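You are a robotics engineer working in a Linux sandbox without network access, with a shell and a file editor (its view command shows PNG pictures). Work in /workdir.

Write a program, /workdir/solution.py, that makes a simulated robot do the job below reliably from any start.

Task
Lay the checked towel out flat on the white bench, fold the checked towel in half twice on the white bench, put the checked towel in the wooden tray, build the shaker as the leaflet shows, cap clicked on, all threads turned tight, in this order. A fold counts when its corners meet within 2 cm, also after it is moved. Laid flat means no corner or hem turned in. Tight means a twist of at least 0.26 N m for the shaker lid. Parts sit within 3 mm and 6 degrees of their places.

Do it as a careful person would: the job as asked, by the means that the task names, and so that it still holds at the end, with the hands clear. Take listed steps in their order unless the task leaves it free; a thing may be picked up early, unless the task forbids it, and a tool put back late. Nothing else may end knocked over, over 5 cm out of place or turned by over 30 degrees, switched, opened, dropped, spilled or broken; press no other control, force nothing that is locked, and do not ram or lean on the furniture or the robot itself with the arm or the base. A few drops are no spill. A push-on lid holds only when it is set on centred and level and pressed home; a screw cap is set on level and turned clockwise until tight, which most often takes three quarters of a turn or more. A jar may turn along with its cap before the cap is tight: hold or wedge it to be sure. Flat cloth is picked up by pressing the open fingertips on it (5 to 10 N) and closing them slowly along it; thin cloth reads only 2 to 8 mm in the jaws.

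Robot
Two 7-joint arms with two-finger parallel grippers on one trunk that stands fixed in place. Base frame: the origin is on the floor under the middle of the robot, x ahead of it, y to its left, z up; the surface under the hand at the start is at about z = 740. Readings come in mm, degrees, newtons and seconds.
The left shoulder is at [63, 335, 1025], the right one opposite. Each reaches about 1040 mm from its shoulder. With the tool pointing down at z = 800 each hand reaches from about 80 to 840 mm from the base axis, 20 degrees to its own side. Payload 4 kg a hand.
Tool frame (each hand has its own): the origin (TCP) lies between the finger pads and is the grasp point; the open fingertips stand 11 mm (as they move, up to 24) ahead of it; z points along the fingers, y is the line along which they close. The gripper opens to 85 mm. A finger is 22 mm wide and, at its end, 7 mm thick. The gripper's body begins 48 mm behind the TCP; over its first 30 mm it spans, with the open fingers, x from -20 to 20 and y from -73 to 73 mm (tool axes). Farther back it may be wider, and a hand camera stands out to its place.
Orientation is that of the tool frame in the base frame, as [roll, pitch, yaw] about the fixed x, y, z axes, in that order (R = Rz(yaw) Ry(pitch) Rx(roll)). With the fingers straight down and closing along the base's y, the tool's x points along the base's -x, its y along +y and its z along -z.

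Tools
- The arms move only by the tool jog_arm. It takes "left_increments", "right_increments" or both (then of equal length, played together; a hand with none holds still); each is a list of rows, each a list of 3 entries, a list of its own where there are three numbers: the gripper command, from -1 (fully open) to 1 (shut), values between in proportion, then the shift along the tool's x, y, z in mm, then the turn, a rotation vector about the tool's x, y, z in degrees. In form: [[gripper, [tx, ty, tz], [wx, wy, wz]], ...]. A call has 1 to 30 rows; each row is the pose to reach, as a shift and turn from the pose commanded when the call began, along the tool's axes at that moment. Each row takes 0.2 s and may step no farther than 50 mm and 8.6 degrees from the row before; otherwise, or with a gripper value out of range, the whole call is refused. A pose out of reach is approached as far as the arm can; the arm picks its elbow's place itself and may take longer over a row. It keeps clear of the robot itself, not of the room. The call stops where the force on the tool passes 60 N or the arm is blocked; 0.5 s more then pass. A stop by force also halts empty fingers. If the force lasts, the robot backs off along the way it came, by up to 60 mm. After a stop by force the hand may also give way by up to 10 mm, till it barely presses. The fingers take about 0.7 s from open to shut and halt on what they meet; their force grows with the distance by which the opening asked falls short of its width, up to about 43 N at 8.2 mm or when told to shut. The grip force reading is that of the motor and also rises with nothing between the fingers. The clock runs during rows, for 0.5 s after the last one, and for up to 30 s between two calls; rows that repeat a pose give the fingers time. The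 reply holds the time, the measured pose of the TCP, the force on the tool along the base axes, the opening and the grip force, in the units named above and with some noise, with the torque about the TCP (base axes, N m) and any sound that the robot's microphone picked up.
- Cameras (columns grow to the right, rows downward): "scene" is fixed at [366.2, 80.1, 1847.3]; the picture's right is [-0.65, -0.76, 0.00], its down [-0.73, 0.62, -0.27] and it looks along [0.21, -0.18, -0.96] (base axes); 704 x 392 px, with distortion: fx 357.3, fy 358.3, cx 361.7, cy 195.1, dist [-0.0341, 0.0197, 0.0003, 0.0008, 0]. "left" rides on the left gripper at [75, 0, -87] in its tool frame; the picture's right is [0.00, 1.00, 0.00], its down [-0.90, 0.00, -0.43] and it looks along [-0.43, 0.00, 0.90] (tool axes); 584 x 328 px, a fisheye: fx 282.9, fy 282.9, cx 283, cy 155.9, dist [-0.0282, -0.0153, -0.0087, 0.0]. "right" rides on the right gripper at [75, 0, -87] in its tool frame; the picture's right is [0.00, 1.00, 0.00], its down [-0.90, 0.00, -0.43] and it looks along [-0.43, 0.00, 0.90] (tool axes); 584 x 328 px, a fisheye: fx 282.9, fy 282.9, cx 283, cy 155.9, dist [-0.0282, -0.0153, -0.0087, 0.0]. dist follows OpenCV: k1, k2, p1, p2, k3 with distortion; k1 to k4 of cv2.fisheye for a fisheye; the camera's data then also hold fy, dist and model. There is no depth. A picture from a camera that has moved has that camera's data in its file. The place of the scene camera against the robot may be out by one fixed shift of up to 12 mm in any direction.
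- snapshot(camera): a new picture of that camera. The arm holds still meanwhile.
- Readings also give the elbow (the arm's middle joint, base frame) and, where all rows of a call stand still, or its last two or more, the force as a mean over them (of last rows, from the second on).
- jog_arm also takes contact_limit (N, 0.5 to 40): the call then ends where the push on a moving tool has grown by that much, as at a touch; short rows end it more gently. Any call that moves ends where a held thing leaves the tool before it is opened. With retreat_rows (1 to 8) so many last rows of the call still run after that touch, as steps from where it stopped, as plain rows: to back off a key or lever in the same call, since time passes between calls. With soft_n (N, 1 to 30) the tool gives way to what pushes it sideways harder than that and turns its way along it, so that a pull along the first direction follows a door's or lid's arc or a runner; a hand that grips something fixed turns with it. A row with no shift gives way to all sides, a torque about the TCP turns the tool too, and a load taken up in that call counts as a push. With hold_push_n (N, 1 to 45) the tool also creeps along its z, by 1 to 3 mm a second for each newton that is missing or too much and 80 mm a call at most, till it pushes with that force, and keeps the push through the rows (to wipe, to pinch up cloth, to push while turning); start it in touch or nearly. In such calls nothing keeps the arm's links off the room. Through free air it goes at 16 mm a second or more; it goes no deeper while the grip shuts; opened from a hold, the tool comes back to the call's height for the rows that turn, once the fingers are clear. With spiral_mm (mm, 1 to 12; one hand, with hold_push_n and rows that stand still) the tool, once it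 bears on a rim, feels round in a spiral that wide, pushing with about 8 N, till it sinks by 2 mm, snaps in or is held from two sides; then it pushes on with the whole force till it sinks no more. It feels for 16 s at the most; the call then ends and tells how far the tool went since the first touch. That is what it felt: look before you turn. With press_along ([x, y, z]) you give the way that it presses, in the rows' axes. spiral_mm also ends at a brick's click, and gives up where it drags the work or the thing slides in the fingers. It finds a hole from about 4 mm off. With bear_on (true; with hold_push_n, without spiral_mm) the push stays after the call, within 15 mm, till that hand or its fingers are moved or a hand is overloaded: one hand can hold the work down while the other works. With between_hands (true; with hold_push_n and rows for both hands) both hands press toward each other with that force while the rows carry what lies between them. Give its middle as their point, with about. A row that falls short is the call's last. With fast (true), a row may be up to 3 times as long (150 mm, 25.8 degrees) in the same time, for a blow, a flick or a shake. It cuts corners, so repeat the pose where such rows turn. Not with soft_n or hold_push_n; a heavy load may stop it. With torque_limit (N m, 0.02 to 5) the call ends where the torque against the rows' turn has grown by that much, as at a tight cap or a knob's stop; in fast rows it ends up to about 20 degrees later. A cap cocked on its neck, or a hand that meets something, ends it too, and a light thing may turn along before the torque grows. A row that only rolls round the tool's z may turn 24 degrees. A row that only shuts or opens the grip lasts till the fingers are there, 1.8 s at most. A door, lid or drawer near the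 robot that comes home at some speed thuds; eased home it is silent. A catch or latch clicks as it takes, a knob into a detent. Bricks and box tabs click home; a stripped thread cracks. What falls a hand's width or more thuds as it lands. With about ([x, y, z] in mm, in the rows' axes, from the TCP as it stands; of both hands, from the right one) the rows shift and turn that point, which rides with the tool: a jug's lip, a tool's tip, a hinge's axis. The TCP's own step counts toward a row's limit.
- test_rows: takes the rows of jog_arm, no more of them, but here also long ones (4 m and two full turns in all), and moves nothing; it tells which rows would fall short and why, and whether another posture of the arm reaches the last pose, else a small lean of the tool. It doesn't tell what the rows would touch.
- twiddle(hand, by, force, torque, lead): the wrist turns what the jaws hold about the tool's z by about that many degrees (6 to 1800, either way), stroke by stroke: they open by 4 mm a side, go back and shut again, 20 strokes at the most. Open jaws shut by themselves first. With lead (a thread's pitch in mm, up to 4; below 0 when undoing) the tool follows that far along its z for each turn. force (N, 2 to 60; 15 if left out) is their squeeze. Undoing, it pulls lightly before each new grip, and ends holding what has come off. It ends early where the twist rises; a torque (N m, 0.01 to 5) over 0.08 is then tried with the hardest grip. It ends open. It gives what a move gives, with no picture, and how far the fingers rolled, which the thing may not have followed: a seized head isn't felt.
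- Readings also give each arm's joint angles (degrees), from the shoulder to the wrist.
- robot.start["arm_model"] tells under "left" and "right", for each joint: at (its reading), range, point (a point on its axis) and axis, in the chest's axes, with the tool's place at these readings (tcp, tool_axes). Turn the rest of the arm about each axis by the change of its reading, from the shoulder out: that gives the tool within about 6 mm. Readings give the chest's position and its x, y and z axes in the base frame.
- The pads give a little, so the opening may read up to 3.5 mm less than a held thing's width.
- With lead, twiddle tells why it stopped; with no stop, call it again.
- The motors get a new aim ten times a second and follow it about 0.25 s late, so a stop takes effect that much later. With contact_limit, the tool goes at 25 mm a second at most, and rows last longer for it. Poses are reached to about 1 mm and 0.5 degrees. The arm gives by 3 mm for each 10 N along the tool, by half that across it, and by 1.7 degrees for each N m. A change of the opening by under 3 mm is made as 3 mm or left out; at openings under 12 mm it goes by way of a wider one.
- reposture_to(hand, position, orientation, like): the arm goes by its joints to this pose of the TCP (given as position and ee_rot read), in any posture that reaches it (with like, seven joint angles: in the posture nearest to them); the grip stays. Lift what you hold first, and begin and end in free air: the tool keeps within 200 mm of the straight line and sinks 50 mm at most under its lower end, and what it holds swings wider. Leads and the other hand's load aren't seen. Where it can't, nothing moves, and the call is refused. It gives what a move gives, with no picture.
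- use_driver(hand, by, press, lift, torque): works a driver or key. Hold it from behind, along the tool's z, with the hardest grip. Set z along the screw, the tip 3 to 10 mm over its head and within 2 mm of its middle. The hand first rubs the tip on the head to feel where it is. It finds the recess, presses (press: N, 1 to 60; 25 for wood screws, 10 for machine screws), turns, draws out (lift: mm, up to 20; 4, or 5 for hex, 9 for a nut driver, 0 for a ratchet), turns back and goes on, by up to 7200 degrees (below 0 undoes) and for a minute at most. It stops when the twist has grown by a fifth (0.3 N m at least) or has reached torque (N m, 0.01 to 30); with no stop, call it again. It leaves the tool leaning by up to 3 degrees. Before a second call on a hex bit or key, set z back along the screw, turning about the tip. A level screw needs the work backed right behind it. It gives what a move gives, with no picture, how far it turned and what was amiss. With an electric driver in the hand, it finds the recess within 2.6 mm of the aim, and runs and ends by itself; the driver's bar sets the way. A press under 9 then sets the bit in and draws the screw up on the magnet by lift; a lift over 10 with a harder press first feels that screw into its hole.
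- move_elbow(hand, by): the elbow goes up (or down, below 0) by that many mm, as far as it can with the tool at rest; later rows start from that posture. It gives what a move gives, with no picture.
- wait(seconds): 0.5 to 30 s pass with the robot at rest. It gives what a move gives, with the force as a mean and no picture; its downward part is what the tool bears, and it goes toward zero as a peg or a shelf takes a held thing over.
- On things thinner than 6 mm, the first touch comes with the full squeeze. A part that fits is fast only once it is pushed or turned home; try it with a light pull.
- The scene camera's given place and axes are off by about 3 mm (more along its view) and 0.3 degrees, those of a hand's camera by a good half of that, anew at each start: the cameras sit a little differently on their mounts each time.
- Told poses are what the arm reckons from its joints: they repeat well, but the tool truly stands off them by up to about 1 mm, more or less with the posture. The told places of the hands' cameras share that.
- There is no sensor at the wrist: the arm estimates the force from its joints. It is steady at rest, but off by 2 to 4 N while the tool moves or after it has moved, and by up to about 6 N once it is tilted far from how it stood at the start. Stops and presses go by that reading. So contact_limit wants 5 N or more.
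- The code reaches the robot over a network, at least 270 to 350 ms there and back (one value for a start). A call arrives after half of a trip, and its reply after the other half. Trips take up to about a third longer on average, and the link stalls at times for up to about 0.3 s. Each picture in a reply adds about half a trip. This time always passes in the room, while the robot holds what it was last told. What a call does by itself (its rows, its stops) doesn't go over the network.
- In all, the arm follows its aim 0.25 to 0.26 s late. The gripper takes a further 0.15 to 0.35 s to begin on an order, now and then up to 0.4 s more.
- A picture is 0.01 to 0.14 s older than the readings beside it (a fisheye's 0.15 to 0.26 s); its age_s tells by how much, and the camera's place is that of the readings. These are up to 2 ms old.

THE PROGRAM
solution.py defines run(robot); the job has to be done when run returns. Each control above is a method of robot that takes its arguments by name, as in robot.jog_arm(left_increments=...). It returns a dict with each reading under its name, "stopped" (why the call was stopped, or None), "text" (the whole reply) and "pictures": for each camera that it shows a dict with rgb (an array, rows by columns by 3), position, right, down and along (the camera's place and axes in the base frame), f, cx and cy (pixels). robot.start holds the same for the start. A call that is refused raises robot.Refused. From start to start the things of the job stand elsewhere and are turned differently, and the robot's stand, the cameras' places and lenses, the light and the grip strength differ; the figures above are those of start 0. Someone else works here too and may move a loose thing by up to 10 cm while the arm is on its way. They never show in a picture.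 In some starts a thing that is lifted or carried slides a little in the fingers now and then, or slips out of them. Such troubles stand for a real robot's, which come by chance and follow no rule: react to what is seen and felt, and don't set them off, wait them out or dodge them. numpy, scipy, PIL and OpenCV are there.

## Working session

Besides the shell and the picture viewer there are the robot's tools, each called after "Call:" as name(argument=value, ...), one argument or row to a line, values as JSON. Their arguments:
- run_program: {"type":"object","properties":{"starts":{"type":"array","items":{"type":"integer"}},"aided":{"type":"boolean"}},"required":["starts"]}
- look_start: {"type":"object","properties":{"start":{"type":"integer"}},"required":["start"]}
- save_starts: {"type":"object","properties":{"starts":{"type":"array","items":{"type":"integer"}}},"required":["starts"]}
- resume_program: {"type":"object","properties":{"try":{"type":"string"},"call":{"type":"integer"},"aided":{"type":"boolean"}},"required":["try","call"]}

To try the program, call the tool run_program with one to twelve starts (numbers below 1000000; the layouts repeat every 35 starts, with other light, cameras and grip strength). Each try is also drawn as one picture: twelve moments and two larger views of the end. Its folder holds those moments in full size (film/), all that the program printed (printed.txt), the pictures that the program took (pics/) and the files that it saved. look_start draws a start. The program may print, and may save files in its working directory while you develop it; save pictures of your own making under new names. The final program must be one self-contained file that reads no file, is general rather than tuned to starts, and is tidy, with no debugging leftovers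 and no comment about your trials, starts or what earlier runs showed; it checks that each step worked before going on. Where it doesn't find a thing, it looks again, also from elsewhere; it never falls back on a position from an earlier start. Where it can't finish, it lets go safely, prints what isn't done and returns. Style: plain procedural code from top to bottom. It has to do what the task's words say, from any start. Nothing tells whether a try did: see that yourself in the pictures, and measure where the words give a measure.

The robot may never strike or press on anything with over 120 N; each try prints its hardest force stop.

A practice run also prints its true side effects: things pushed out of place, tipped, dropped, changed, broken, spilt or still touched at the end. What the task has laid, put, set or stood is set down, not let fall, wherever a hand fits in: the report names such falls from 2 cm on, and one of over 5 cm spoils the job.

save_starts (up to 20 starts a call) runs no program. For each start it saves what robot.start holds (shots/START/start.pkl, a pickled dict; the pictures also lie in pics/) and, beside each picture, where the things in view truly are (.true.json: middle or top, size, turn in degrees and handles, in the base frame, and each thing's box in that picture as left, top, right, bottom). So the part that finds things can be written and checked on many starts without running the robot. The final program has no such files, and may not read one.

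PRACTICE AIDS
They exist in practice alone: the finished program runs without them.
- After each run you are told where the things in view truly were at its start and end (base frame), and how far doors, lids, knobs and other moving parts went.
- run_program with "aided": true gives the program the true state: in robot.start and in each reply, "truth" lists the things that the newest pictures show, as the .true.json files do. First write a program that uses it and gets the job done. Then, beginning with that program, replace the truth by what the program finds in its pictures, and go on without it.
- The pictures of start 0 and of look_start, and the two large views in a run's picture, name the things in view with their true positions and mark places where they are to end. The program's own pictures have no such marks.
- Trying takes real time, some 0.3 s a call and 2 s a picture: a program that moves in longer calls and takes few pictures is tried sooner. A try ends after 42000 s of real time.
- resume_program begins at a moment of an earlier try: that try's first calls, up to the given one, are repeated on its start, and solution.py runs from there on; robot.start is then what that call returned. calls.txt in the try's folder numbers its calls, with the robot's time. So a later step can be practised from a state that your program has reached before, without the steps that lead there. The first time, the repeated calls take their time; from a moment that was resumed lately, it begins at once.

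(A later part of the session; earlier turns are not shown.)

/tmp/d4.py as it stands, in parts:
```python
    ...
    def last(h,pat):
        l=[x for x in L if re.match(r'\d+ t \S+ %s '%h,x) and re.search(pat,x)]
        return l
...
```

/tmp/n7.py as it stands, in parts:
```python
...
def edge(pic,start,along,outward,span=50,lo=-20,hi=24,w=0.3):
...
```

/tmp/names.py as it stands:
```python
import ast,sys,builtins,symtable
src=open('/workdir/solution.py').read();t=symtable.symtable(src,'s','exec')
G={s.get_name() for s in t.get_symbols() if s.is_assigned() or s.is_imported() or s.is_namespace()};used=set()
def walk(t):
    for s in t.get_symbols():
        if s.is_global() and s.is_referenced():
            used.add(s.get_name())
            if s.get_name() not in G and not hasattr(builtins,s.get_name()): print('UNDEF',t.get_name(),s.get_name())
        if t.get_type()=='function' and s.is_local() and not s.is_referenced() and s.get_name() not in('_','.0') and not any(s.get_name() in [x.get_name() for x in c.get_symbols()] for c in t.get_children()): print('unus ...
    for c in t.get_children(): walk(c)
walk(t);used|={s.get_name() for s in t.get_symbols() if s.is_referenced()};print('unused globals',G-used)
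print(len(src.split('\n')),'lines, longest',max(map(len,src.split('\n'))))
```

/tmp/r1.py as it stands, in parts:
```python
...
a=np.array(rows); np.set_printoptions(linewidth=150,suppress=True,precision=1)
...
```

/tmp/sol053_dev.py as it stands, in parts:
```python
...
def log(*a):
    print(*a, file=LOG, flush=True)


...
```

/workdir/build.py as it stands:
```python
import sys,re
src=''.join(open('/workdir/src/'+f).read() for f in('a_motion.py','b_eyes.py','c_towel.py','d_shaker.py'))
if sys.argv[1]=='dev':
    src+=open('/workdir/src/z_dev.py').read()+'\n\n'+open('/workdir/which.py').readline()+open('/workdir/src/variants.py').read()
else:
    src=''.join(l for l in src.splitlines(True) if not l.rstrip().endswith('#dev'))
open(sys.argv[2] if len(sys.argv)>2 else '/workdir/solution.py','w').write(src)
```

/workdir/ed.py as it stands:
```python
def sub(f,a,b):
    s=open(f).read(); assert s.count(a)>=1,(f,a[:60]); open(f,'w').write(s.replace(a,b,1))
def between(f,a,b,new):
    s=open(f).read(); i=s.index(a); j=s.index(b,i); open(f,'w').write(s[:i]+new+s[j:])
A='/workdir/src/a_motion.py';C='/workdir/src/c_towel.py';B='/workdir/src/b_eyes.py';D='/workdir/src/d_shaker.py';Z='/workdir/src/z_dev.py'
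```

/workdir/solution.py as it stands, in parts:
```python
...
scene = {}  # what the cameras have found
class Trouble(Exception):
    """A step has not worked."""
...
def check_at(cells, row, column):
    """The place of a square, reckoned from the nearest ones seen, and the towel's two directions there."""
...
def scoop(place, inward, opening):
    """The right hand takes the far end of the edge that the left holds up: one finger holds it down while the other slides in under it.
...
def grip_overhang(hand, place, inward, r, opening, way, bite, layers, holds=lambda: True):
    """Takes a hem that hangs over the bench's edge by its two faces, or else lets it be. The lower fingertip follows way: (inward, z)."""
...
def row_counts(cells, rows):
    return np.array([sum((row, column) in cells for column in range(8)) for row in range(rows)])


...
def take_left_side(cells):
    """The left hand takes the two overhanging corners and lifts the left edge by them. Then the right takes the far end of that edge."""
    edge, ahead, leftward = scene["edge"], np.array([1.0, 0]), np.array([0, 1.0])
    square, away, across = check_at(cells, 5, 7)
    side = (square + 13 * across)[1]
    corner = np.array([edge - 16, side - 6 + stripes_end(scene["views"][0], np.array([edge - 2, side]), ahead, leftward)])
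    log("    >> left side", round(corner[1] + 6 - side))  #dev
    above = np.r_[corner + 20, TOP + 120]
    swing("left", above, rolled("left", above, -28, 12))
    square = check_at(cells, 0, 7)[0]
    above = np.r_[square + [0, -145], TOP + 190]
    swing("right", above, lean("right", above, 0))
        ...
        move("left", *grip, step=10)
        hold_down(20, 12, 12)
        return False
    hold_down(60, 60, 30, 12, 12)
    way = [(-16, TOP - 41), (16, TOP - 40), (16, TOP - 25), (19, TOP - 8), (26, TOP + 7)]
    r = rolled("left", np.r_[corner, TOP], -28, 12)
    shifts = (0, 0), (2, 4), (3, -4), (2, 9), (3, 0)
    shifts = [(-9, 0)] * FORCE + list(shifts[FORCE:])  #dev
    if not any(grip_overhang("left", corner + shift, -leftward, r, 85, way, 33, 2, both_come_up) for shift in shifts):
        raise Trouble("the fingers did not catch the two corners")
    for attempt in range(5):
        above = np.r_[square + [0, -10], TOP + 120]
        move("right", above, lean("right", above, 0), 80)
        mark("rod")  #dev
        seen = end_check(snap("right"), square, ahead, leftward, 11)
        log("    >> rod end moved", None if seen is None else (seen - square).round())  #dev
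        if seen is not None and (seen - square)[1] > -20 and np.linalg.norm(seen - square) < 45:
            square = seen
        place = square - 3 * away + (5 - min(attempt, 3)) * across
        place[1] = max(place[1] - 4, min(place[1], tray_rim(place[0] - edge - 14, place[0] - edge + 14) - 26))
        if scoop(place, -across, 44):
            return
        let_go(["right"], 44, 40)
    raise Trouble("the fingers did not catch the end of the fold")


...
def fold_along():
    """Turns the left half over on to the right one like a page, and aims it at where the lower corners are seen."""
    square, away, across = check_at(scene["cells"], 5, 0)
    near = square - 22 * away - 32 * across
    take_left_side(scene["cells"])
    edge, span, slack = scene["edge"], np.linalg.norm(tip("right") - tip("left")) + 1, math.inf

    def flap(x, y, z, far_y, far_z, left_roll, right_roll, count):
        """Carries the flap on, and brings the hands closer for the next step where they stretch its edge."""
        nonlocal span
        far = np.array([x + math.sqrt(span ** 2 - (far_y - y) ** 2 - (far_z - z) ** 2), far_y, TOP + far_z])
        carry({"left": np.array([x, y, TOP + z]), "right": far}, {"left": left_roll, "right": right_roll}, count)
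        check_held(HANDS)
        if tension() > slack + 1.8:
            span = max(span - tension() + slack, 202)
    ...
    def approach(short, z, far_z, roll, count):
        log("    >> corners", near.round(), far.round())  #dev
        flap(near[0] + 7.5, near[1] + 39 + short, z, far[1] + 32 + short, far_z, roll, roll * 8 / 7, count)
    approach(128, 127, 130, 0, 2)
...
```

```bash
cd /workdir; grep -H "leant\|REFUSED\|TROUBLE\|CAP" runs/061*/log.txt | cut -c1-150; python3 - <<'E'
import glob,re,ast,numpy as np,itertools
for f in sorted(glob.glob('runs/061*/log.txt')):
    L=open(f).read().split('\n')
    tw=lambda l: np.array(ast.literal_eval(re.search(r'\[\[.*\]\]',l)[0]))
    s=f.split('/')[1][9:]
    ev=[]
    for l in L:
        if '>> overhang' in l: ev.append('g'+l.split()[-1])
        if '>> lifted' in l: ev.append('L'+l.split()[-1])
        if '>> scoop' in l: ev.append('s'+l.split()[-1])
    def dd(tag,k=-1):
        P=[l for l in L if 'TW '+tag in l]
        return tw(P[k]) if P else None
    c=dd('f1'); a=dd('f2 top',0); p=dd('packet',0); e=dd('end',0)
    mx=lambda c: None if c is None else round(max(np.linalg.norm(a-b) for a,b in itertools.combinations(c,2)))
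    print(s,' '.join(ev),'| f1 D-A',(c[3]-c[0])[:2],'top D-A',(a[3]-a[0]),'packet',mx(p),'A-B',(p[0]-p[1])[:2],'D-B',(p[3]-p[1])[:2],'end',mx(e))
E
python3 /tmp/r1.py 61 v 2>/dev/null | tail -15 | cut -c1-220
```

```text
runs/061_start1170/log.txt:    !! CAP
1149 g1.5 g2.4 L2.4 s2.0 g4.3 | f1 D-A [ -3 -10] top D-A [-3 -1  2] packet 8 A-B [1 3] D-B [-1 -3] end 8
1168 g2.8 L2.5 s2.5 g5.2 | f1 D-A [ 1 -9] top D-A [ 0 -8 -3] packet 12 A-B [7 1] D-B [11 -1] end 8
1169 g1.7 L0.7 g2.3 L2.3 s1.7 g5.3 | f1 D-A [  0 -10] top D-A [ 1 -1  1] packet 18 A-B [-4 13] D-B [-3  4] end 18
1170 g2.3 L2.3 s2.3 | f1 D-A [ 2 -7] top D-A [ 2 -9  3] packet 21 A-B [ 13 -11] D-B [ 14 -15] end None
2127 g2.9 L2.3 s3.2 g4.9 | f1 D-A [ 0 -5] top D-A [ -5 -10   4] packet 12 A-B [3 4] D-B [ 4 -8] end 19
2129 g2.4 L2.0 g2.4 L2.4 s2.0 g4.0 | f1 D-A [ 0 -8] top D-A [-2 -1  4] packet 15 A-B [-6  7] D-B [-2 -4] end 14
2220 g2.3 L2.3 s1.6 s4.0 g4.3 | f1 D-A [ 0 -8] top D-A [-5 -3  0] packet 11 A-B [-4  2] D-B [-1  0] end 12
3023 g1.2 g2.4 L2.4 s2.4 g5.3 | f1 D-A [  0 -10] top D-A [-1 -1  1] packet 20 A-B [-6 14] D-B [-7  6] end 19
3025 g2.0 L2.0 g2.4 L2.4 s1.5 s4.8 g4.1 | f1 D-A [ 1 -8] top D-A [ -1 -12   4] packet 15 A-B [ 0 -5] D-B [  2 -15] end 15
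3028 g2.3 L2.3 s3.3 g4.3 | f1 D-A [ 1 -8] top D-A [ 10 -10   0] packet 24 A-B [12 -9] D-B [ 17 -17] end 28
3040 g0.0 g2.8 L2.4 s2.4 g4.8 | f1 D-A [ 2 -8] top D-A [ 0  0 -2] packet 18 A-B [-6 10] D-B [-4  0] end 26
3044 g1.2 g2.4 L2.4 s2.0 g4.4 | f1 D-A [ 1 -8] top D-A [ 0 -1  5] packet 14 A-B [-8 11] D-B [-3 -1] end 14
061_start2220 [  0   2   2  14  17  -3   4  11  12 775]
061_start3023 [  0   1   0   2  22  -6  11  20  19 772]
061_start3025 [ 14  13   6  29  13   0  -8  15  15 776]
061_start3028 [  5   6   6  24  16  14 -10  24  28 775]
061_start3040 [  0   0   0   0  22  -6   8  18  26 773]
061_start3044 [  0  -1   0   2  20  -3   4  14  14 772]
drag14 corr drag12 laidx laidy openx openy mxopen mxend z
12
[  2.4   3.3   2.3  13.1  18.7   1.3   0.9  15.6  15.  773.7]
[4.  4.2 2.4 9.6 3.2 6.9 6.7 4.5 7.6 1.6]
[[ -0.4  -1.2   0.    0.4  13.1  -5.9  -9.5   8.3   0.9 771.6]
 [  0.   -0.3   0.    2.   13.8  -5.4  -9.4  10.9   7.6 772. ]
 [  0.2   2.    1.2  12.8  18.8  -1.5   3.   14.9  14.9 773.4]
 [  5.    9.6   6.   24.4  22.   13.1   8.   20.7  25.3 776.4]
 [ 12.   12.3   6.   28.   22.4  13.9  10.3  23.6  27.6 776.6]]
```

```bash
cd /workdir; cat > /tmp/r5.py <<'E'
import glob,re,ast,numpy as np,itertools,sys
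tw=lambda l: np.array(ast.literal_eval(re.search(r'\[\[.*\]\]',l)[0]))
mx=lambda c: round(max(np.linalg.norm(a-b) for a,b in itertools.combinations(c,2)))
rows=[]
for n in sys.argv[1].split(','):
  for f in sorted(glob.glob(f'/workdir/runs/{int(n):03d}_*/log.txt')):
    L=open(f).read().split('\n')
    def dd(tag,k=-1):
        P=[l for l in L if 'TW '+tag in l]
        return tw(P[k]) if P else None
    a=dd('f2 top',0); p=dd('packet',0); e=dd('end',0)
    if e is None: continue
    tr=[l for l in L if l.strip().startswith('TR')][-1]; ang=np.radians(float(tr.split()[-1])); R=np.array([[np.cos(ang),np.sin(ang)],[-np.sin(ang),np.cos(ang)]])
    r=np.r_[(a[3]-a[0])[:2],(p[0]-p[1])[:2],(p[3]-p[1])[:2],(p[2]-p[1])[:2],mx(p),R@(e[0]-e[1])[:2],R@(e[3]-e[1])[:2],R@(e[2]-e[1])[:2],mx(e)].round().astype(int)
    rows.append(r)
    if len(sys.argv)>2: print(f.split('/')[-2],r)
print('top D-A | packet A-B, D-B, C-B, max | end A-B, D-B, C-B, max')
np.set_printoptions(linewidth=200,suppress=True)
print(len(rows)); print(np.mean(rows,0).round(1)); print(np.std(rows,0).round(1))
E
python3 /tmp/r5.py 51,52,53 v; grep -n "STEP\|>> overhang\|>> scoop\|>> rows\|!!" runs/061_start1170/log.txt | cut -c1-140 | head -40
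```

```text
051_start1120 [  2  -1   5  -4  10 -10  -1  -4  15   3   0   8  -8   0   1  12]
051_start1121 [-1 -1  2  0  2 -6 -1 -4  7 -2  1  0 -6 -2 -3  8]
051_start1122 [ 3 -1  0  4  2 -2  0 -3  9  0  4  4 -3  1 -2  9]
051_start1123 [  0 -11   3 -12  11 -18  -2  -4  21   5 -12  15 -19  -2  -2  24]
051_start1124 [-1 -1  3 -6  8 -8  2 -7 12 -2 -1  4 -6  2 -4  8]
051_start1125 [-1 -1 -4  2 -6 -6 -3 -4 12 -9  6 -8 -4 -4 -2 12]
051_start1126 [ -5  -1   5 -13   4 -14  -1  -8  17  -2  -6   1 -10  -1  -3  10]
051_start1127 [ -2  -1   4  -6   0  -9   2  -8  14   4  -8   2 -11   3  -8  13]
051_start1128 [ 0 -1  2 -2  3 -6  0 -3  7 -1  2  1 -5  1 -1  7]
051_start1129 [-1 -1  3  3  3 -1  0 -7 14 -3  5  2 -1  0 -5 11]
051_start1130 [ 0 -1  0  6  1 -1 -1 -3 11 -6  7 -2 -2 -1 -2 10]
051_start1131 [-4 -1  3 -3 -1 -7 -2 -3 11  0 -2  1 -8  2 -3  8]
052_start1129 [ 4 -1  0 13  0  6  0 -2 17 -5 11 -1  4 -1 -3 15]
052_start1132 [  0  -1   9 -10   8 -13   2  -7  15   2  -6   5 -12   2  -4  13]
052_start1133 [  0  -1   7  -9  10 -14   1  -9  18   5  -5  11 -12   4  -7  17]
052_start1134 [-2 -1  3 -4  3 -7  1 -6 13 -1 -2  1 -7  2 -3  9]
052_start1135 [-2 -1 -4  5 -4 -2 -2 -4 13 -7  8 -5  0 -1 -2 12]
052_start1136 [ 1  0 -4  6 -2 -4 -4 -2 11 -5  6 -2 -6 -2 -1 13]
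052_start1137 [ -4  -1   0  -2  -2  -5  -4  -6   8 -14  -1 -10  -5 -10  -4  14]
052_start1138 [ 0 -1 -2  3 -1  0  1 -6 11 -2  7 -1  0  1 -2 11]
052_start1139 [  4   0  -8   7  -6  -1  -3  -2  12 -11  11  -6  -1  -2   0  16]
052_start1140 [ -2   0  -3   4  -4  -3  -2  -7  15 -10   7  -9  -1   0  -5  17]
052_start1141 [-1 -1  2  3  1 -2 -1 -6 12 -1  5  1 -1  0 -3  9]
052_start1142 [ 0 -1  1  2  2 -1  3 -6 11 -2  6  5 -1  7 -6 15]
053_start1143 [ -3  -1  -3  -7  -3 -10   3  -7  11  -5  -4  -1 -11   4  -4  11]
053_start1144 [-3 -1 -2  3 -5 -6 -3 -5 13 -8  7 -7 -2 -1 -2 13]
053_start1145 [-3 -1  0 -6 -1 -9 -4 -5  9 -3 -3 -1 -9 -2 -4 10]
053_start1146 [ 6 -1 -3  7  4 -5 -1  1 14 -7  8  0 -5  2  2 16]
053_start1147 [ 1 -1  1  5  5 -4 -3 -1 16 -6  7 -1 -4 -1 -1 12]
053_start1148 [-3 -1  3 -3  2 -6 -2 -5  8  3  2  3 -3  0 -2  6]
053_start1149 [-2 -1  0  0  2 -6 -1 -2  7 -1  2  2 -5  1  1  7]
053_start1150 [-1 -1  3 -4  4 -8  2 -7 10  2 -1  2 -6  1 -3  7]
053_start1151 [-2 -1 -2  4 -5  0 -3 -3  7 -3  4 -3 -2  0 -3  8]
053_start1152 [ 6 -1  5  5 10 -5 -2 -1 13  4  3 10 -7 -1  0 13]
053_start1153 [ 0 -1  0  1 -1 -4 -1 -3  6 -5  2 -4 -5 -1 -1  8]
053_start1154 [ 0 -1 -5  8 -5  6  0 -5 14 -7  9 -8  5  2 -5 17]
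top D-A | packet A-B, D-B, C-B, max | end A-B, D-B, C-B, max
36
[-0.4 -1.2  0.7  0.   1.4 -5.3 -0.8 -4.6 12.1 -2.8  2.2  0.2 -5.   0.1 -2.7 11.7]
[2.6 1.7 3.6 6.  4.7 5.  2.  2.3 3.4 4.6 5.5 5.5 4.7 2.7 2.1 3.8]
2:    >> STEP laying the towel flat 0.0
191:    >> rows [8 8 8 8 4 2 0 0 0 0 0] [34 34 30 28 38 42 36 34]
234:    >> rows [8 8 8 8 8 8 8 8 8 8 8] [30 30 34 28 40 42 34 32]
270:    >> rows [8 8 8 8 8 8 8 2 0 0 0] [32 34 30 30 38 40 34 32]
312:    >> rows [8 8 8 8 8 8 8 8 8 8 8] [18 28 30 28 40 42 32 32]
348:    >> rows [8 8 8 8 8 8 8 2 0 0 0] [32 34 30 28 40 42 34 34]
390:    >> rows [8 8 8 8 8 8 8 8 8 8 8] [22 28 28 28 38 42 34 32]
391:    >> STEP the first fold 259.9
433:    >> rows [8 8 8 8 8 8 1 0]
434:    >> STEP the second fold 292.1
455:    >> overhang 2.3
511:    >> scoop 2.3
675:    >> STEP putting the towel in the tray 382.9
743:    !! CAP
```

```bash
cd /workdir; grep -n "TW\|>> [a-z]" runs/061_start1170/log.txt | sed -n 1,60p | awk '!s[$2 $3 $5 $6 $7 $8]++' | cut -c1-150; sed -n '/^def pinch_row/,/^def fold_across/p' src/c_towel.py
```

```text
1:    >> variant None {}
5:   TW  2 [[397, -7, 744], [636, -179, 743], [773, -348, 741], [538, -153, 742]] 0.57 762.0
18:   TW start 6 [[397, -7, 744], [636, -179, 743], [773, -348, 741], [538, -153, 742]] 0.57 762.0
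59:    >> scene [ 591. -149.] 379.9 [807, 799] (array([641.36558535, 183.19163895]), np.float64(13.5))
60:    >> seen strainer [ 556. -367.] 1.7
61:    >> seen ball [ 380. -217.] 1.3
62:    >> seen ring [ 579. -411.] 0.7
63:    >> seen lid [ 655. -362.] 0.0
64:    >> seen cap [ 642. -367.] 1.9
65:    >> seen bottle (array([ 646.71217726, -448.1470638 ,  817.        ]), 0, 0)
70:   TW survey 14 [[397, -7, 744], [636, -179, 743], [773, -348, 741], [538, -153, 742]] 0.57 762.0
91:    >> seen strainer [ 561. -362.] 1.9
92:    >> seen ball [ 756. -405.] 2.5
93:    >> seen ring [ 546. -447.] 2.8
94:    >> seen lid [ 446. -492.] 1.9
95:    >> seen cap [ 644. -361.] 2.0
96:    >> seen bottle (array([ 650.39526295, -443.39507989,  817.        ]), 0, 0)
98:    >> nudge 0
99:    >> leaflet {'left': np.float64(37.29626996380637), 'right': np.float64(32.32094486566075)}
106:   TW leaflet 22 [[397, -7, 744], [636, -179, 743], [771, -349, 745], [538, -153, 742]] 0.57 762.0
118:   TW leaflet pushed 24 [[397, -7, 744], [636, -179, 743], [772, -348, 741], [538, -153, 742]] 0.57 762.0
132:   TW  27 [[397, -7, 744], [636, -179, 743], [772, -348, 741], [538, -153, 742]] 0.57 762.0
142:   TW  28 [[397, -7, 744], [636, -179, 743], [772, -348, 741], [538, -153, 742]] 0.57 762.0
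151:    >> foot [827, 843]
152:    >> tilts {'left': 0, 'right': 0}
172:   TW l1 38 [[688, -2, 742], [680, -314, 743], [501, -366, 764], [514, -142, 741]] 0.59 766.0
191:    >> rows [8 8 8 8 4 2 0 0 0 0 0] [34 34 30 28 38 42 36 34]
215:   TW flat 51 [[821, 11, 741], [832, -300, 741], [393, -338, 746], [366, -25, 739]] 1.0 752.0
234:    >> rows [8 8 8 8 8 8 8 8 8 8 8] [30 30 34 28 40 42 34 32]
251:   TW l1 60 [[681, 16, 741], [700, -297, 741], [370, -329, 610], [388, -27, 589]] 0.72 748.0
293:   TW flat 72 [[827, 12, 741], [835, -288, 741], [387, -328, 741], [369, -13, 741]] 1.0 756.0
329:   TW l1 81 [[687, 17, 741], [701, -293, 741], [370, -330, 616], [381, -23, 595]] 0.73 748.0
371:   TW flat 93 [[826, 10, 741], [838, -294, 741], [388, -330, 741], [368, -16, 740]] 1.0 751.0
414:   TW f1 105 [[357, 21, 733], [366, -292, 738], [368, -301, 743], [359, 14, 736]] 0.53 760.0
435:    >> left side 2
445:   TW under 115 [[375, 6, 775], [366, -292, 738], [368, -301, 743], [373, 3, 774]] 0.53 775.0
455:    >> overhang 2.3
457:   TW c shut 118 [[373, 7, 775], [362, -281, 729], [359, -288, 735], [374, 1, 780]] 0.51 780.0
def pinch_row(cells, row, left, right, opening):
    """Pinches the towel with both hands, at these offsets (away, to the left) from the two outer squares of a row."""
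    a, b = check_at(cells, row, 7)[0], check_at(cells, row, 0)[0]
    across = unit(a - b)
    axes = np.array([-left_of(across), across])
    pinch({"left": (a + left @ axes, yaw_across(axes[0], -90)), "right": (b + right @ axes, yaw_across(axes[0], 90))}, opening)


def lay_back(y, longer):
    """Lifts the pinched towel, so that its flaps fall open, and lays it down with its far hem first. It hangs longer by {hand: mm}."""
    near = min(scene["edge"], math.sqrt(700 ** 2 - (SHOULDER["left"][1] - y - 135) ** 2) - 237)
    left, right = tip("left"), tip("right")
    sides = {"left": left[1], "right": right[1] + 4}
    sweep({hand: np.array([left[0] - 33, sides[hand], TOP + 290 + longer[hand]]) for hand in HANDS}, 12, yaws={"left": -90, "right": 90})
    y -= (sides["left"] + sides["right"]) / 2
    sweep({hand: np.array([near + 380, y + sides[hand], TOP + 245 + longer[hand]]) for hand in HANDS}, 7)
    sweep({hand: np.array([near + 125 - longer[hand], y + sides[hand], TOP + 35 + 0.7 * longer[hand]]) for hand in HANDS}, 16, 1.7)
    let_go(HANDS, 45)


def shake_out(pics, y):
    """Takes the crumpled towel at two squares on its far side and lays it down anew."""
    outline = towel_outline(pics, scene["middle"], 330)
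    if outline is None:
        raise Trouble("the towel was lost from sight")
    dots = np.array([p for pic in pics for p in dark_checks(pic, TOP + 4)])

    def square(offset):
        nearest = dots[np.linalg.norm(dots - outline.mean(0) - offset, axis=1).argmin()]
        return dots[np.linalg.norm(dots - nearest, axis=1) < 14].mean(0)
    pinch({"left": (square((34, 129)) + [14.5, -5], -90), "right": (square((72, -140)) + [8, -18], 90)}, 50)
    lay_back(y - 18, {"left": 0, "right": 35})


def drape(cells, reach, y, far):
    """Hangs the towel by the ends of its far hem in front of the bench, and draws it up over the edge till that hem is at far."""
    def hold(columns, aside):
        seen = [column for column in columns if (0, column) in cells] or columns[:1]
        column = next((column for column in seen if reach[column] >= 22), seen[0])
        return 14 if reach[column] >= 22 else -5, aside if column == columns[0] else PITCH * (column - columns[0])
    edge = scene["edge"]
    holds = {"left": hold((7, 6), -5), "right": hold((0, 1), -19)}
    pinch_row(cells, 0, holds["left"], holds["right"], 46)
    span = 7 * PITCH + holds["left"][1] - holds["right"][1]
    span = np.clip(np.linalg.norm(tip("left") - tip("right")), span - 8, span + 1)
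    sides = {"left": y + span / 2, "right": y - span / 2}
    to = lambda x, z, way: {hand: np.array([x, sides[hand], z]) + way * (holds[hand][0] - 14) for hand in HANDS}
    sweep(to(edge - 25, TOP + 445, UP), 22, 0.8, {"left": -90, "right": 90})
    sweep(to(edge - 20, TOP + 260, UP), 6)
    sweep(to(far - 42, TOP + 28, heading(0)), 22, tilt=(0, -20, 0))
    sweep(to(far - 42, TOP + 20, heading(0)), 2)
    stroke = [(0, 0), (0, 0), (6, -3), (12, -6), (18, -9), (24, -11), (20, 5), (15, 25), (10, 45), (5, 65)]
    play({hand: [here(hand, 24, (x, 0, z)) for x, z in stroke] for hand in HANDS})


def pull_back(cells, row, by):
    """Draws the towel a little toward the robot, which unrolls its far hem and brings that within reach."""
    pinch_row(cells, row, (0, -13), (0, -10), 46)
    sweep({hand: tip(hand) + [-by, 0, 0.4 * by] for hand in HANDS}, 12, yaws={"left": -90, "right": 90})
    let_go(HANDS, 45)


def row_counts(cells, rows):
    return np.array([sum((row, column) in cells for column in range(8)) for row in range(rows)])


def lies_flat(cells, reach, least, far):
    """All rows of squares show, but for one that hangs over the bench's edge, and the far hem runs out fully in at least so many columns."""
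    counts = row_counts(cells, 11)
    if counts[:10].min() < 6 or counts[:10].sum() < 77 or ((reach >= 22) & (reach <= 40)).sum() < least:
        return False
    return counts[10] >= 5 or check_at(cells, 10, 4)[0][0] < scene["edge"] + 10 and check_at(cells, 0, 4)[0][0] > far - 58


def lay_flat(pics):
    y = min(scene["middle"][1] + 8, tray_rim(-50, LONG + 13) - WIDE / 2 - 12)
    far = min(scene["foot"](y - WIDE / 2), scene["foot"](y + WIDE / 2), scene["edge"] + LONG + 13)
    cells, reach = {}, None
    for attempt in range(8):
        counts = row_counts(cells, 10)
        depth = check_at(cells, 0, 4)[0][0] - scene["edge"] if cells else 0
        try:
            mark("l1")  #dev
            if counts[5:8].sum() >= 18 and depth > 335:
                pull_back(cells, 6, 105)
            elif counts[:4].sum() < 18:
                shake_out(pics, y)
            elif depth > 245 and (min(reach[[0, 7]]) < 22 or (reach < 22).sum() > 1):
                pull_back(cells, 2 if counts[3] == 8 else 1, 80)
            else:
                mark("flat")  #dev
                drape(cells, reach, y, far)
        except Trouble:
            log("    !! flat step failed")  #dev
            let_go_safely()
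        pics = look_down((scene["edge"] + 215, y))
        cells = scene["cells"] = lattice(pics, TOP + 2.5)
        reach = hem_reach(pics, cells) if cells else None
        log("    >> rows", row_counts(cells, 11), reach)  #dev
        if attempt == STOP_L1: raise Cap()  #dev
        if lies_flat(cells, reach, 8 - attempt // 2, far):
            return
    raise Trouble("the towel would not lie flat")


def fold_across():
```

```bash
cd /workdir; sed -n '/^def hem_reach/,/^def /p' src/b_eyes.py; python3 - <<'E'
import glob,re,ast,numpy as np
n=0
for f in sorted(glob.glob('runs/04[4-9]*/log.txt')+glob.glob('runs/0[56]*/log.txt')):
    L=open(f).read().split('\n'); last=None; seq=[]
    for l in L:
        if 'STEP the first' in l: break
        if ' TW ' in l: last=l
        m=re.search(r'>> rows \[(.*?)\] \[(.*?)\]',l)
        if m:
            c=np.array(m[1].split(),int); r=np.array(m[2].split(),int)
            seq.append(last.split()[1][0])
            if r.max()>38 and c[:10].min()>=6: print(f.split('/')[1],last.split()[1],last.split()[-2:],c,r)
    n+=1
    if f>'runs/050' and ''.join(seq)!='lf': print('   seq',f.split('/')[1],''.join(seq))
print(n)
E
```

```text
def hem_reach(pics, cells):
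    """How far the stripes run on beyond the far row of squares, column by column."""
    reach = []
    for column in range(8):
        p, u, w = check_at(cells, 0, column)
        points = np.array([[np.r_[p + u * k + w * s, TOP + 3] for s in range(-16, 17, 2)] for k in range(10, 48, 2)])
        pic = max(pics, key=lambda q: (np.isfinite(sample(q, points)).sum(), -np.linalg.norm(q["position"][:2] - p)))
        grey = sample(pic, points).mean(-1)
        sides = grey[:, -3:].mean(1) if column < 7 else grey[:, :3].mean(1)
        ended = grey[:, 5:12].min(1) > 0.8 * np.minimum(sides, grey[:, :3].mean(1))
        reach.append(8 + 2 * np.argmax(np.r_[ended[:-2] & ended[2:], True]))
    return np.array(reach)


def end_check(pic, guess, along, across, slack=6):
044_start1102 flat ['0.94', '759.0'] [8 8 8 8 8 8 8 8 8 8 0] [38 26 36 36 44 44 40 34]
044_start1102 flat ['0.95', '759.0'] [8 8 8 8 8 8 8 8 8 8 0] [40 36 38 36 44 44 40 38]
047_start5 flat ['0.83', '782.0'] [7 7 7 7 7 7 7 6 6 7 0] [ 8 10 38 38 42 42  8  8]
047_start5 l1 ['0.83', '781.0'] [7 7 7 7 6 7 6 6 6 7 0] [ 8 16 36 38 42 42  8  8]
047_start5 l1 ['0.82', '778.0'] [7 7 7 6 7 8 7 7 7 6 0] [42 14 24 40 40 42 42 42]
047_start5 flat ['1.0', '750.0'] [8 8 8 8 8 8 8 8 8 8 8] [32 28 30 30 38 40 34 32]
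   seq 050_start0 l
   seq 050_start1030 l
   seq 050_start1037 l
   seq 050_start1055 l
   seq 050_start1056 l
   seq 050_start1076 l
   seq 050_start12 l
   seq 050_start2 l
   seq 050_start5 l
   seq 050_start6 l
051_start1123 flat ['1.0', '754.0'] [8 8 8 8 8 8 8 8 8 8 8] [30 30 32 30 38 40 32 32]
053_start1149 flat ['1.0', '754.0'] [8 8 8 8 8 8 8 8 8 8 8] [18 30 30 30 38 40 34 32]
053_start1149 flat ['1.0', '759.0'] [8 8 8 8 8 8 8 8 8 8 8] [16 28 30 28 38 40 34 32]
   seq 053_start1149 lflf
061_start1149 flat ['1.0', '754.0'] [8 8 8 8 8 8 8 8 8 8 8] [28 28 30 28 38 40 34 32]
061_start1170 flat ['1.0', '752.0'] [8 8 8 8 8 8 8 8 8 8 8] [30 30 34 28 40 42 34 32]
061_start1170 flat ['1.0', '756.0'] [8 8 8 8 8 8 8 8 8 8 8] [18 28 30 28 40 42 32 32]
061_start1170 flat ['1.0', '751.0'] [8 8 8 8 8 8 8 8 8 8 8] [22 28 28 28 38 42 34 32]
   seq 061_start1170 lflflf
130
```

```bash
cd /workdir; cat > /tmp/e3.py <<'E'
import sys; sys.path.insert(0,'/workdir')
from ed import *
sub(C,'''    counts = row_counts(cells, 11)
    if counts[:10].min() < 6 or counts[:10].sum() < 77 or ((reach >= 22) & (reach <= 40)).sum() < least:
        return False
    return counts[10] >= 5 or check_at(cells, 10, 4)[0][0] < scene["edge"] + 10 and check_at(cells, 0, 4)[0][0] > far - 58
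''','''    counts = row_counts(cells, 11)
    if counts[:10].min() < 6 or counts[:10].sum() < 77:
        return False
    if counts[10] >= 5:
        return (reach >= 22).sum() >= least
    hangs_over = check_at(cells, 10, 4)[0][0] < scene["edge"] + 10 and check_at(cells, 0, 4)[0][0] > far - 58
    return hangs_over and ((reach >= 22) & (reach <= 40)).sum() >= least
''')
sub(C,'''    """The left hand takes the two overhanging corners and lifts the left edge by them. Then the right takes the far end of that edge."""
''','''    """The left hand takes the two overhanging corners and lifts the left edge by them. Then the right takes the far end of that edge.
    Gives how far from its usual place the left hand holds the corners."""
''')
sub(C,'''    if not any(grip_overhang("left", corner + shift, -leftward, r, 85, way, 33, 2, both_come_up) for shift in shifts):
        raise Trouble("the fingers did not catch the two corners")
''','''    held = next((shift for shift in shifts if grip_overhang("left", corner + shift, -leftward, r, 85, way, 33, 2, both_come_up)), None)
    if held is None:
        raise Trouble("the fingers did not catch the two corners")
''')
sub(C,'''        if scoop(place, -across, 44):
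            return
''','''        if scoop(place, -across, 44):
            return held
''')
sub(C,'''    take_left_side(scene["cells"])
''','''    held = take_left_side(scene["cells"])
''')
sub(C,'''        flap(near[0] + 7.5, near[1] + 39 + short,''','''        flap(near[0] + 7.5 + held[0], near[1] + 39 - held[1] + short,''')
E
python3 /tmp/e3.py; cat > src/variants.py <<'E'
CAP = 1e9
TOWEL_ONLY = False
VARIANTS = {}
E
python3 build.py dev; python3 /tmp/names.py | grep -v unused; python3 build.py final; python3 -m pyflakes solution.py 2>/dev/null; python3 -c "import solution"; cp solution.py final_062.py; rm -rf /tmp/src062; cp -r src /tmp/src062; diff final_054.py final_062.py | head -150
```

```text
UNDEF cap_trial CAPS
1980 lines, longest 5734
212,213c212,213
< def swing(hand, p, r):
<     """Goes to a pose by the joints, and ends with the elbow up."""
---
> def swing(hand, p, r, like=None):
>     """Goes to a pose by the joints, and ends near these joint angles, or else with the elbow up."""
216c216
<         call("reposture_to", hand=hand, position=p.tolist(), like=upright_posture(hand, p, r).tolist(),
---
>         call("reposture_to", hand=hand, position=p.tolist(), like=like or upright_posture(hand, p, r).tolist(),
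221a222,232
> def draw_elbow_in():
>     """A right elbow that stands outward may be close to furniture: the whole arm turns inward before it does anything else."""
>     elbow, angles = now["reply"]["right_elbow"] - SHOULDER["right"], now["reply"]["right_joint angles"]
>     if elbow[1] < -15:
>         by = min(35, 5 - bearing(elbow))
>         about = turn(UP * by)
>         swing("right", SHOULDER["right"] + about @ (pos("right") - SHOULDER["right"]), about @ rot("right"), [angles[0] + by, *angles[1:]])
>     if angles[1] < 0:
>         call("move_elbow", hand="right", by=120)
> 
> 
712c723
< def grip_overhang(hand, place, inward, r, opening, way, bite, layers):
---
> def grip_overhang(hand, place, inward, r, opening, way, bite, layers, holds=lambda: True):
733c744
<     if has_layers(hand, layers):
---
>     if has_layers(hand, layers) and holds():
773,774d783
<     if now["reply"]["right_joint angles"][1] < 0 or now["reply"]["right_elbow"][1] < -450:
<         call("move_elbow", hand="right", by=120)
776a786
>     draw_elbow_in()
922c932
<     if counts[:10].min() < 6 or counts[:10].sum() < 77 or ((reach >= 22) & (reach <= 40)).sum() < least:
---
>     if counts[:10].min() < 6 or counts[:10].sum() < 77:
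924c934,937
<     return counts[10] >= 5 or check_at(cells, 10, 4)[0][0] < scene["edge"] + 10 and check_at(cells, 0, 4)[0][0] > far - 58
---
>     if counts[10] >= 5:
>         return (reach >= 22).sum() >= least
>     hangs_over = check_at(cells, 10, 4)[0][0] < scene["edge"] + 10 and check_at(cells, 0, 4)[0][0] > far - 58
>     return hangs_over and ((reach >= 22) & (reach <= 40)).sum() >= least
990d1002
<     check_held(goals)
998c1010,1011
<     """The left hand takes the two overhanging corners and lifts the left edge by them. Then the right takes the far end of that edge."""
---
>     """The left hand takes the two overhanging corners and lifts the left edge by them. Then the right takes the far end of that edge.
>     Gives how far from its usual place the left hand holds the corners."""
1008,1009c1021,1037
<     play({"right": [by_tips("right", np.r_[square - 20 * away - 30 * across, TOP + z], 0, (0, 15, 0)) for z in (60, 60, 30, 12, 12)]})
<     bear({"right": [here("right", 0)] * 4}, 9, press_along=downward("right"), bear_on=True)
---
> 
>     def hold_down(*heights):
>         play({"right": [by_tips("right", np.r_[square - 20 * away - 30 * across, TOP + z], 0, (0, 15, 0)) for z in heights]})
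>         bear({"right": [here("right", 0)] * 4}, 9, press_along=downward("right"), bear_on=True)
> 
>     def both_come_up():
>         """Lifts the corners. Where one stays behind, the other is laid back."""
>         grip = pos("left"), rot("left")
>         move("right", pos("right") + 25 * UP, step=10)
>         now.update({"left roll": -28, "right roll": 0})
>         carry({"left": tip("left") + [3 - 75 * rot("left")[0, 2], -13, 53]}, {"left": -15}, 6)
>         if gap("left") >= 2.05:
>             return True
>         move("left", *grip, step=10)
>         hold_down(20, 12, 12)
>         return False
>     hold_down(60, 60, 30, 12, 12)
1012c1040,1042
<     if not any(grip_overhang("left", corner + shift, -leftward, r, 85, way, 33, 2) for shift in ((0, 0), (1, 4), (2, -4), (0, 9))):
---
>     shifts = (0, 0), (2, 4), (3, -4), (2, 9), (3, 0)
>     held = next((shift for shift in shifts if grip_overhang("left", corner + shift, -leftward, r, 85, way, 33, 2, both_come_up)), None)
>     if held is None:
1014,1018d1043
<     move("right", pos("right") + 25 * UP, step=10)
<     now.update({"left roll": -28, "right roll": 0})
<     carry({"left": tip("left") + [3 - 75 * rot("left")[0, 2], -13, 53]}, {"left": -15}, 6)
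<     if gap("left") < 2.05:
<         raise Trouble("one of the two corners slipped out of the fingers")
1028c1053
<             return
---
>             return held
1061c1086
<     take_left_side(scene["cells"])
---
>     held = take_left_side(scene["cells"])
1068a1094
>         check_held(HANDS)
1080c1106
<         flap(near[0] + 7.5, near[1] + 39 + short, z, far[1] + 32 + short, far_z, roll, roll * 8 / 7, count)
---
>         flap(near[0] + 7.5 + held[0], near[1] + 39 - held[1] + short, z, far[1] + 32 + short, far_z, roll, roll * 8 / 7, count)
```

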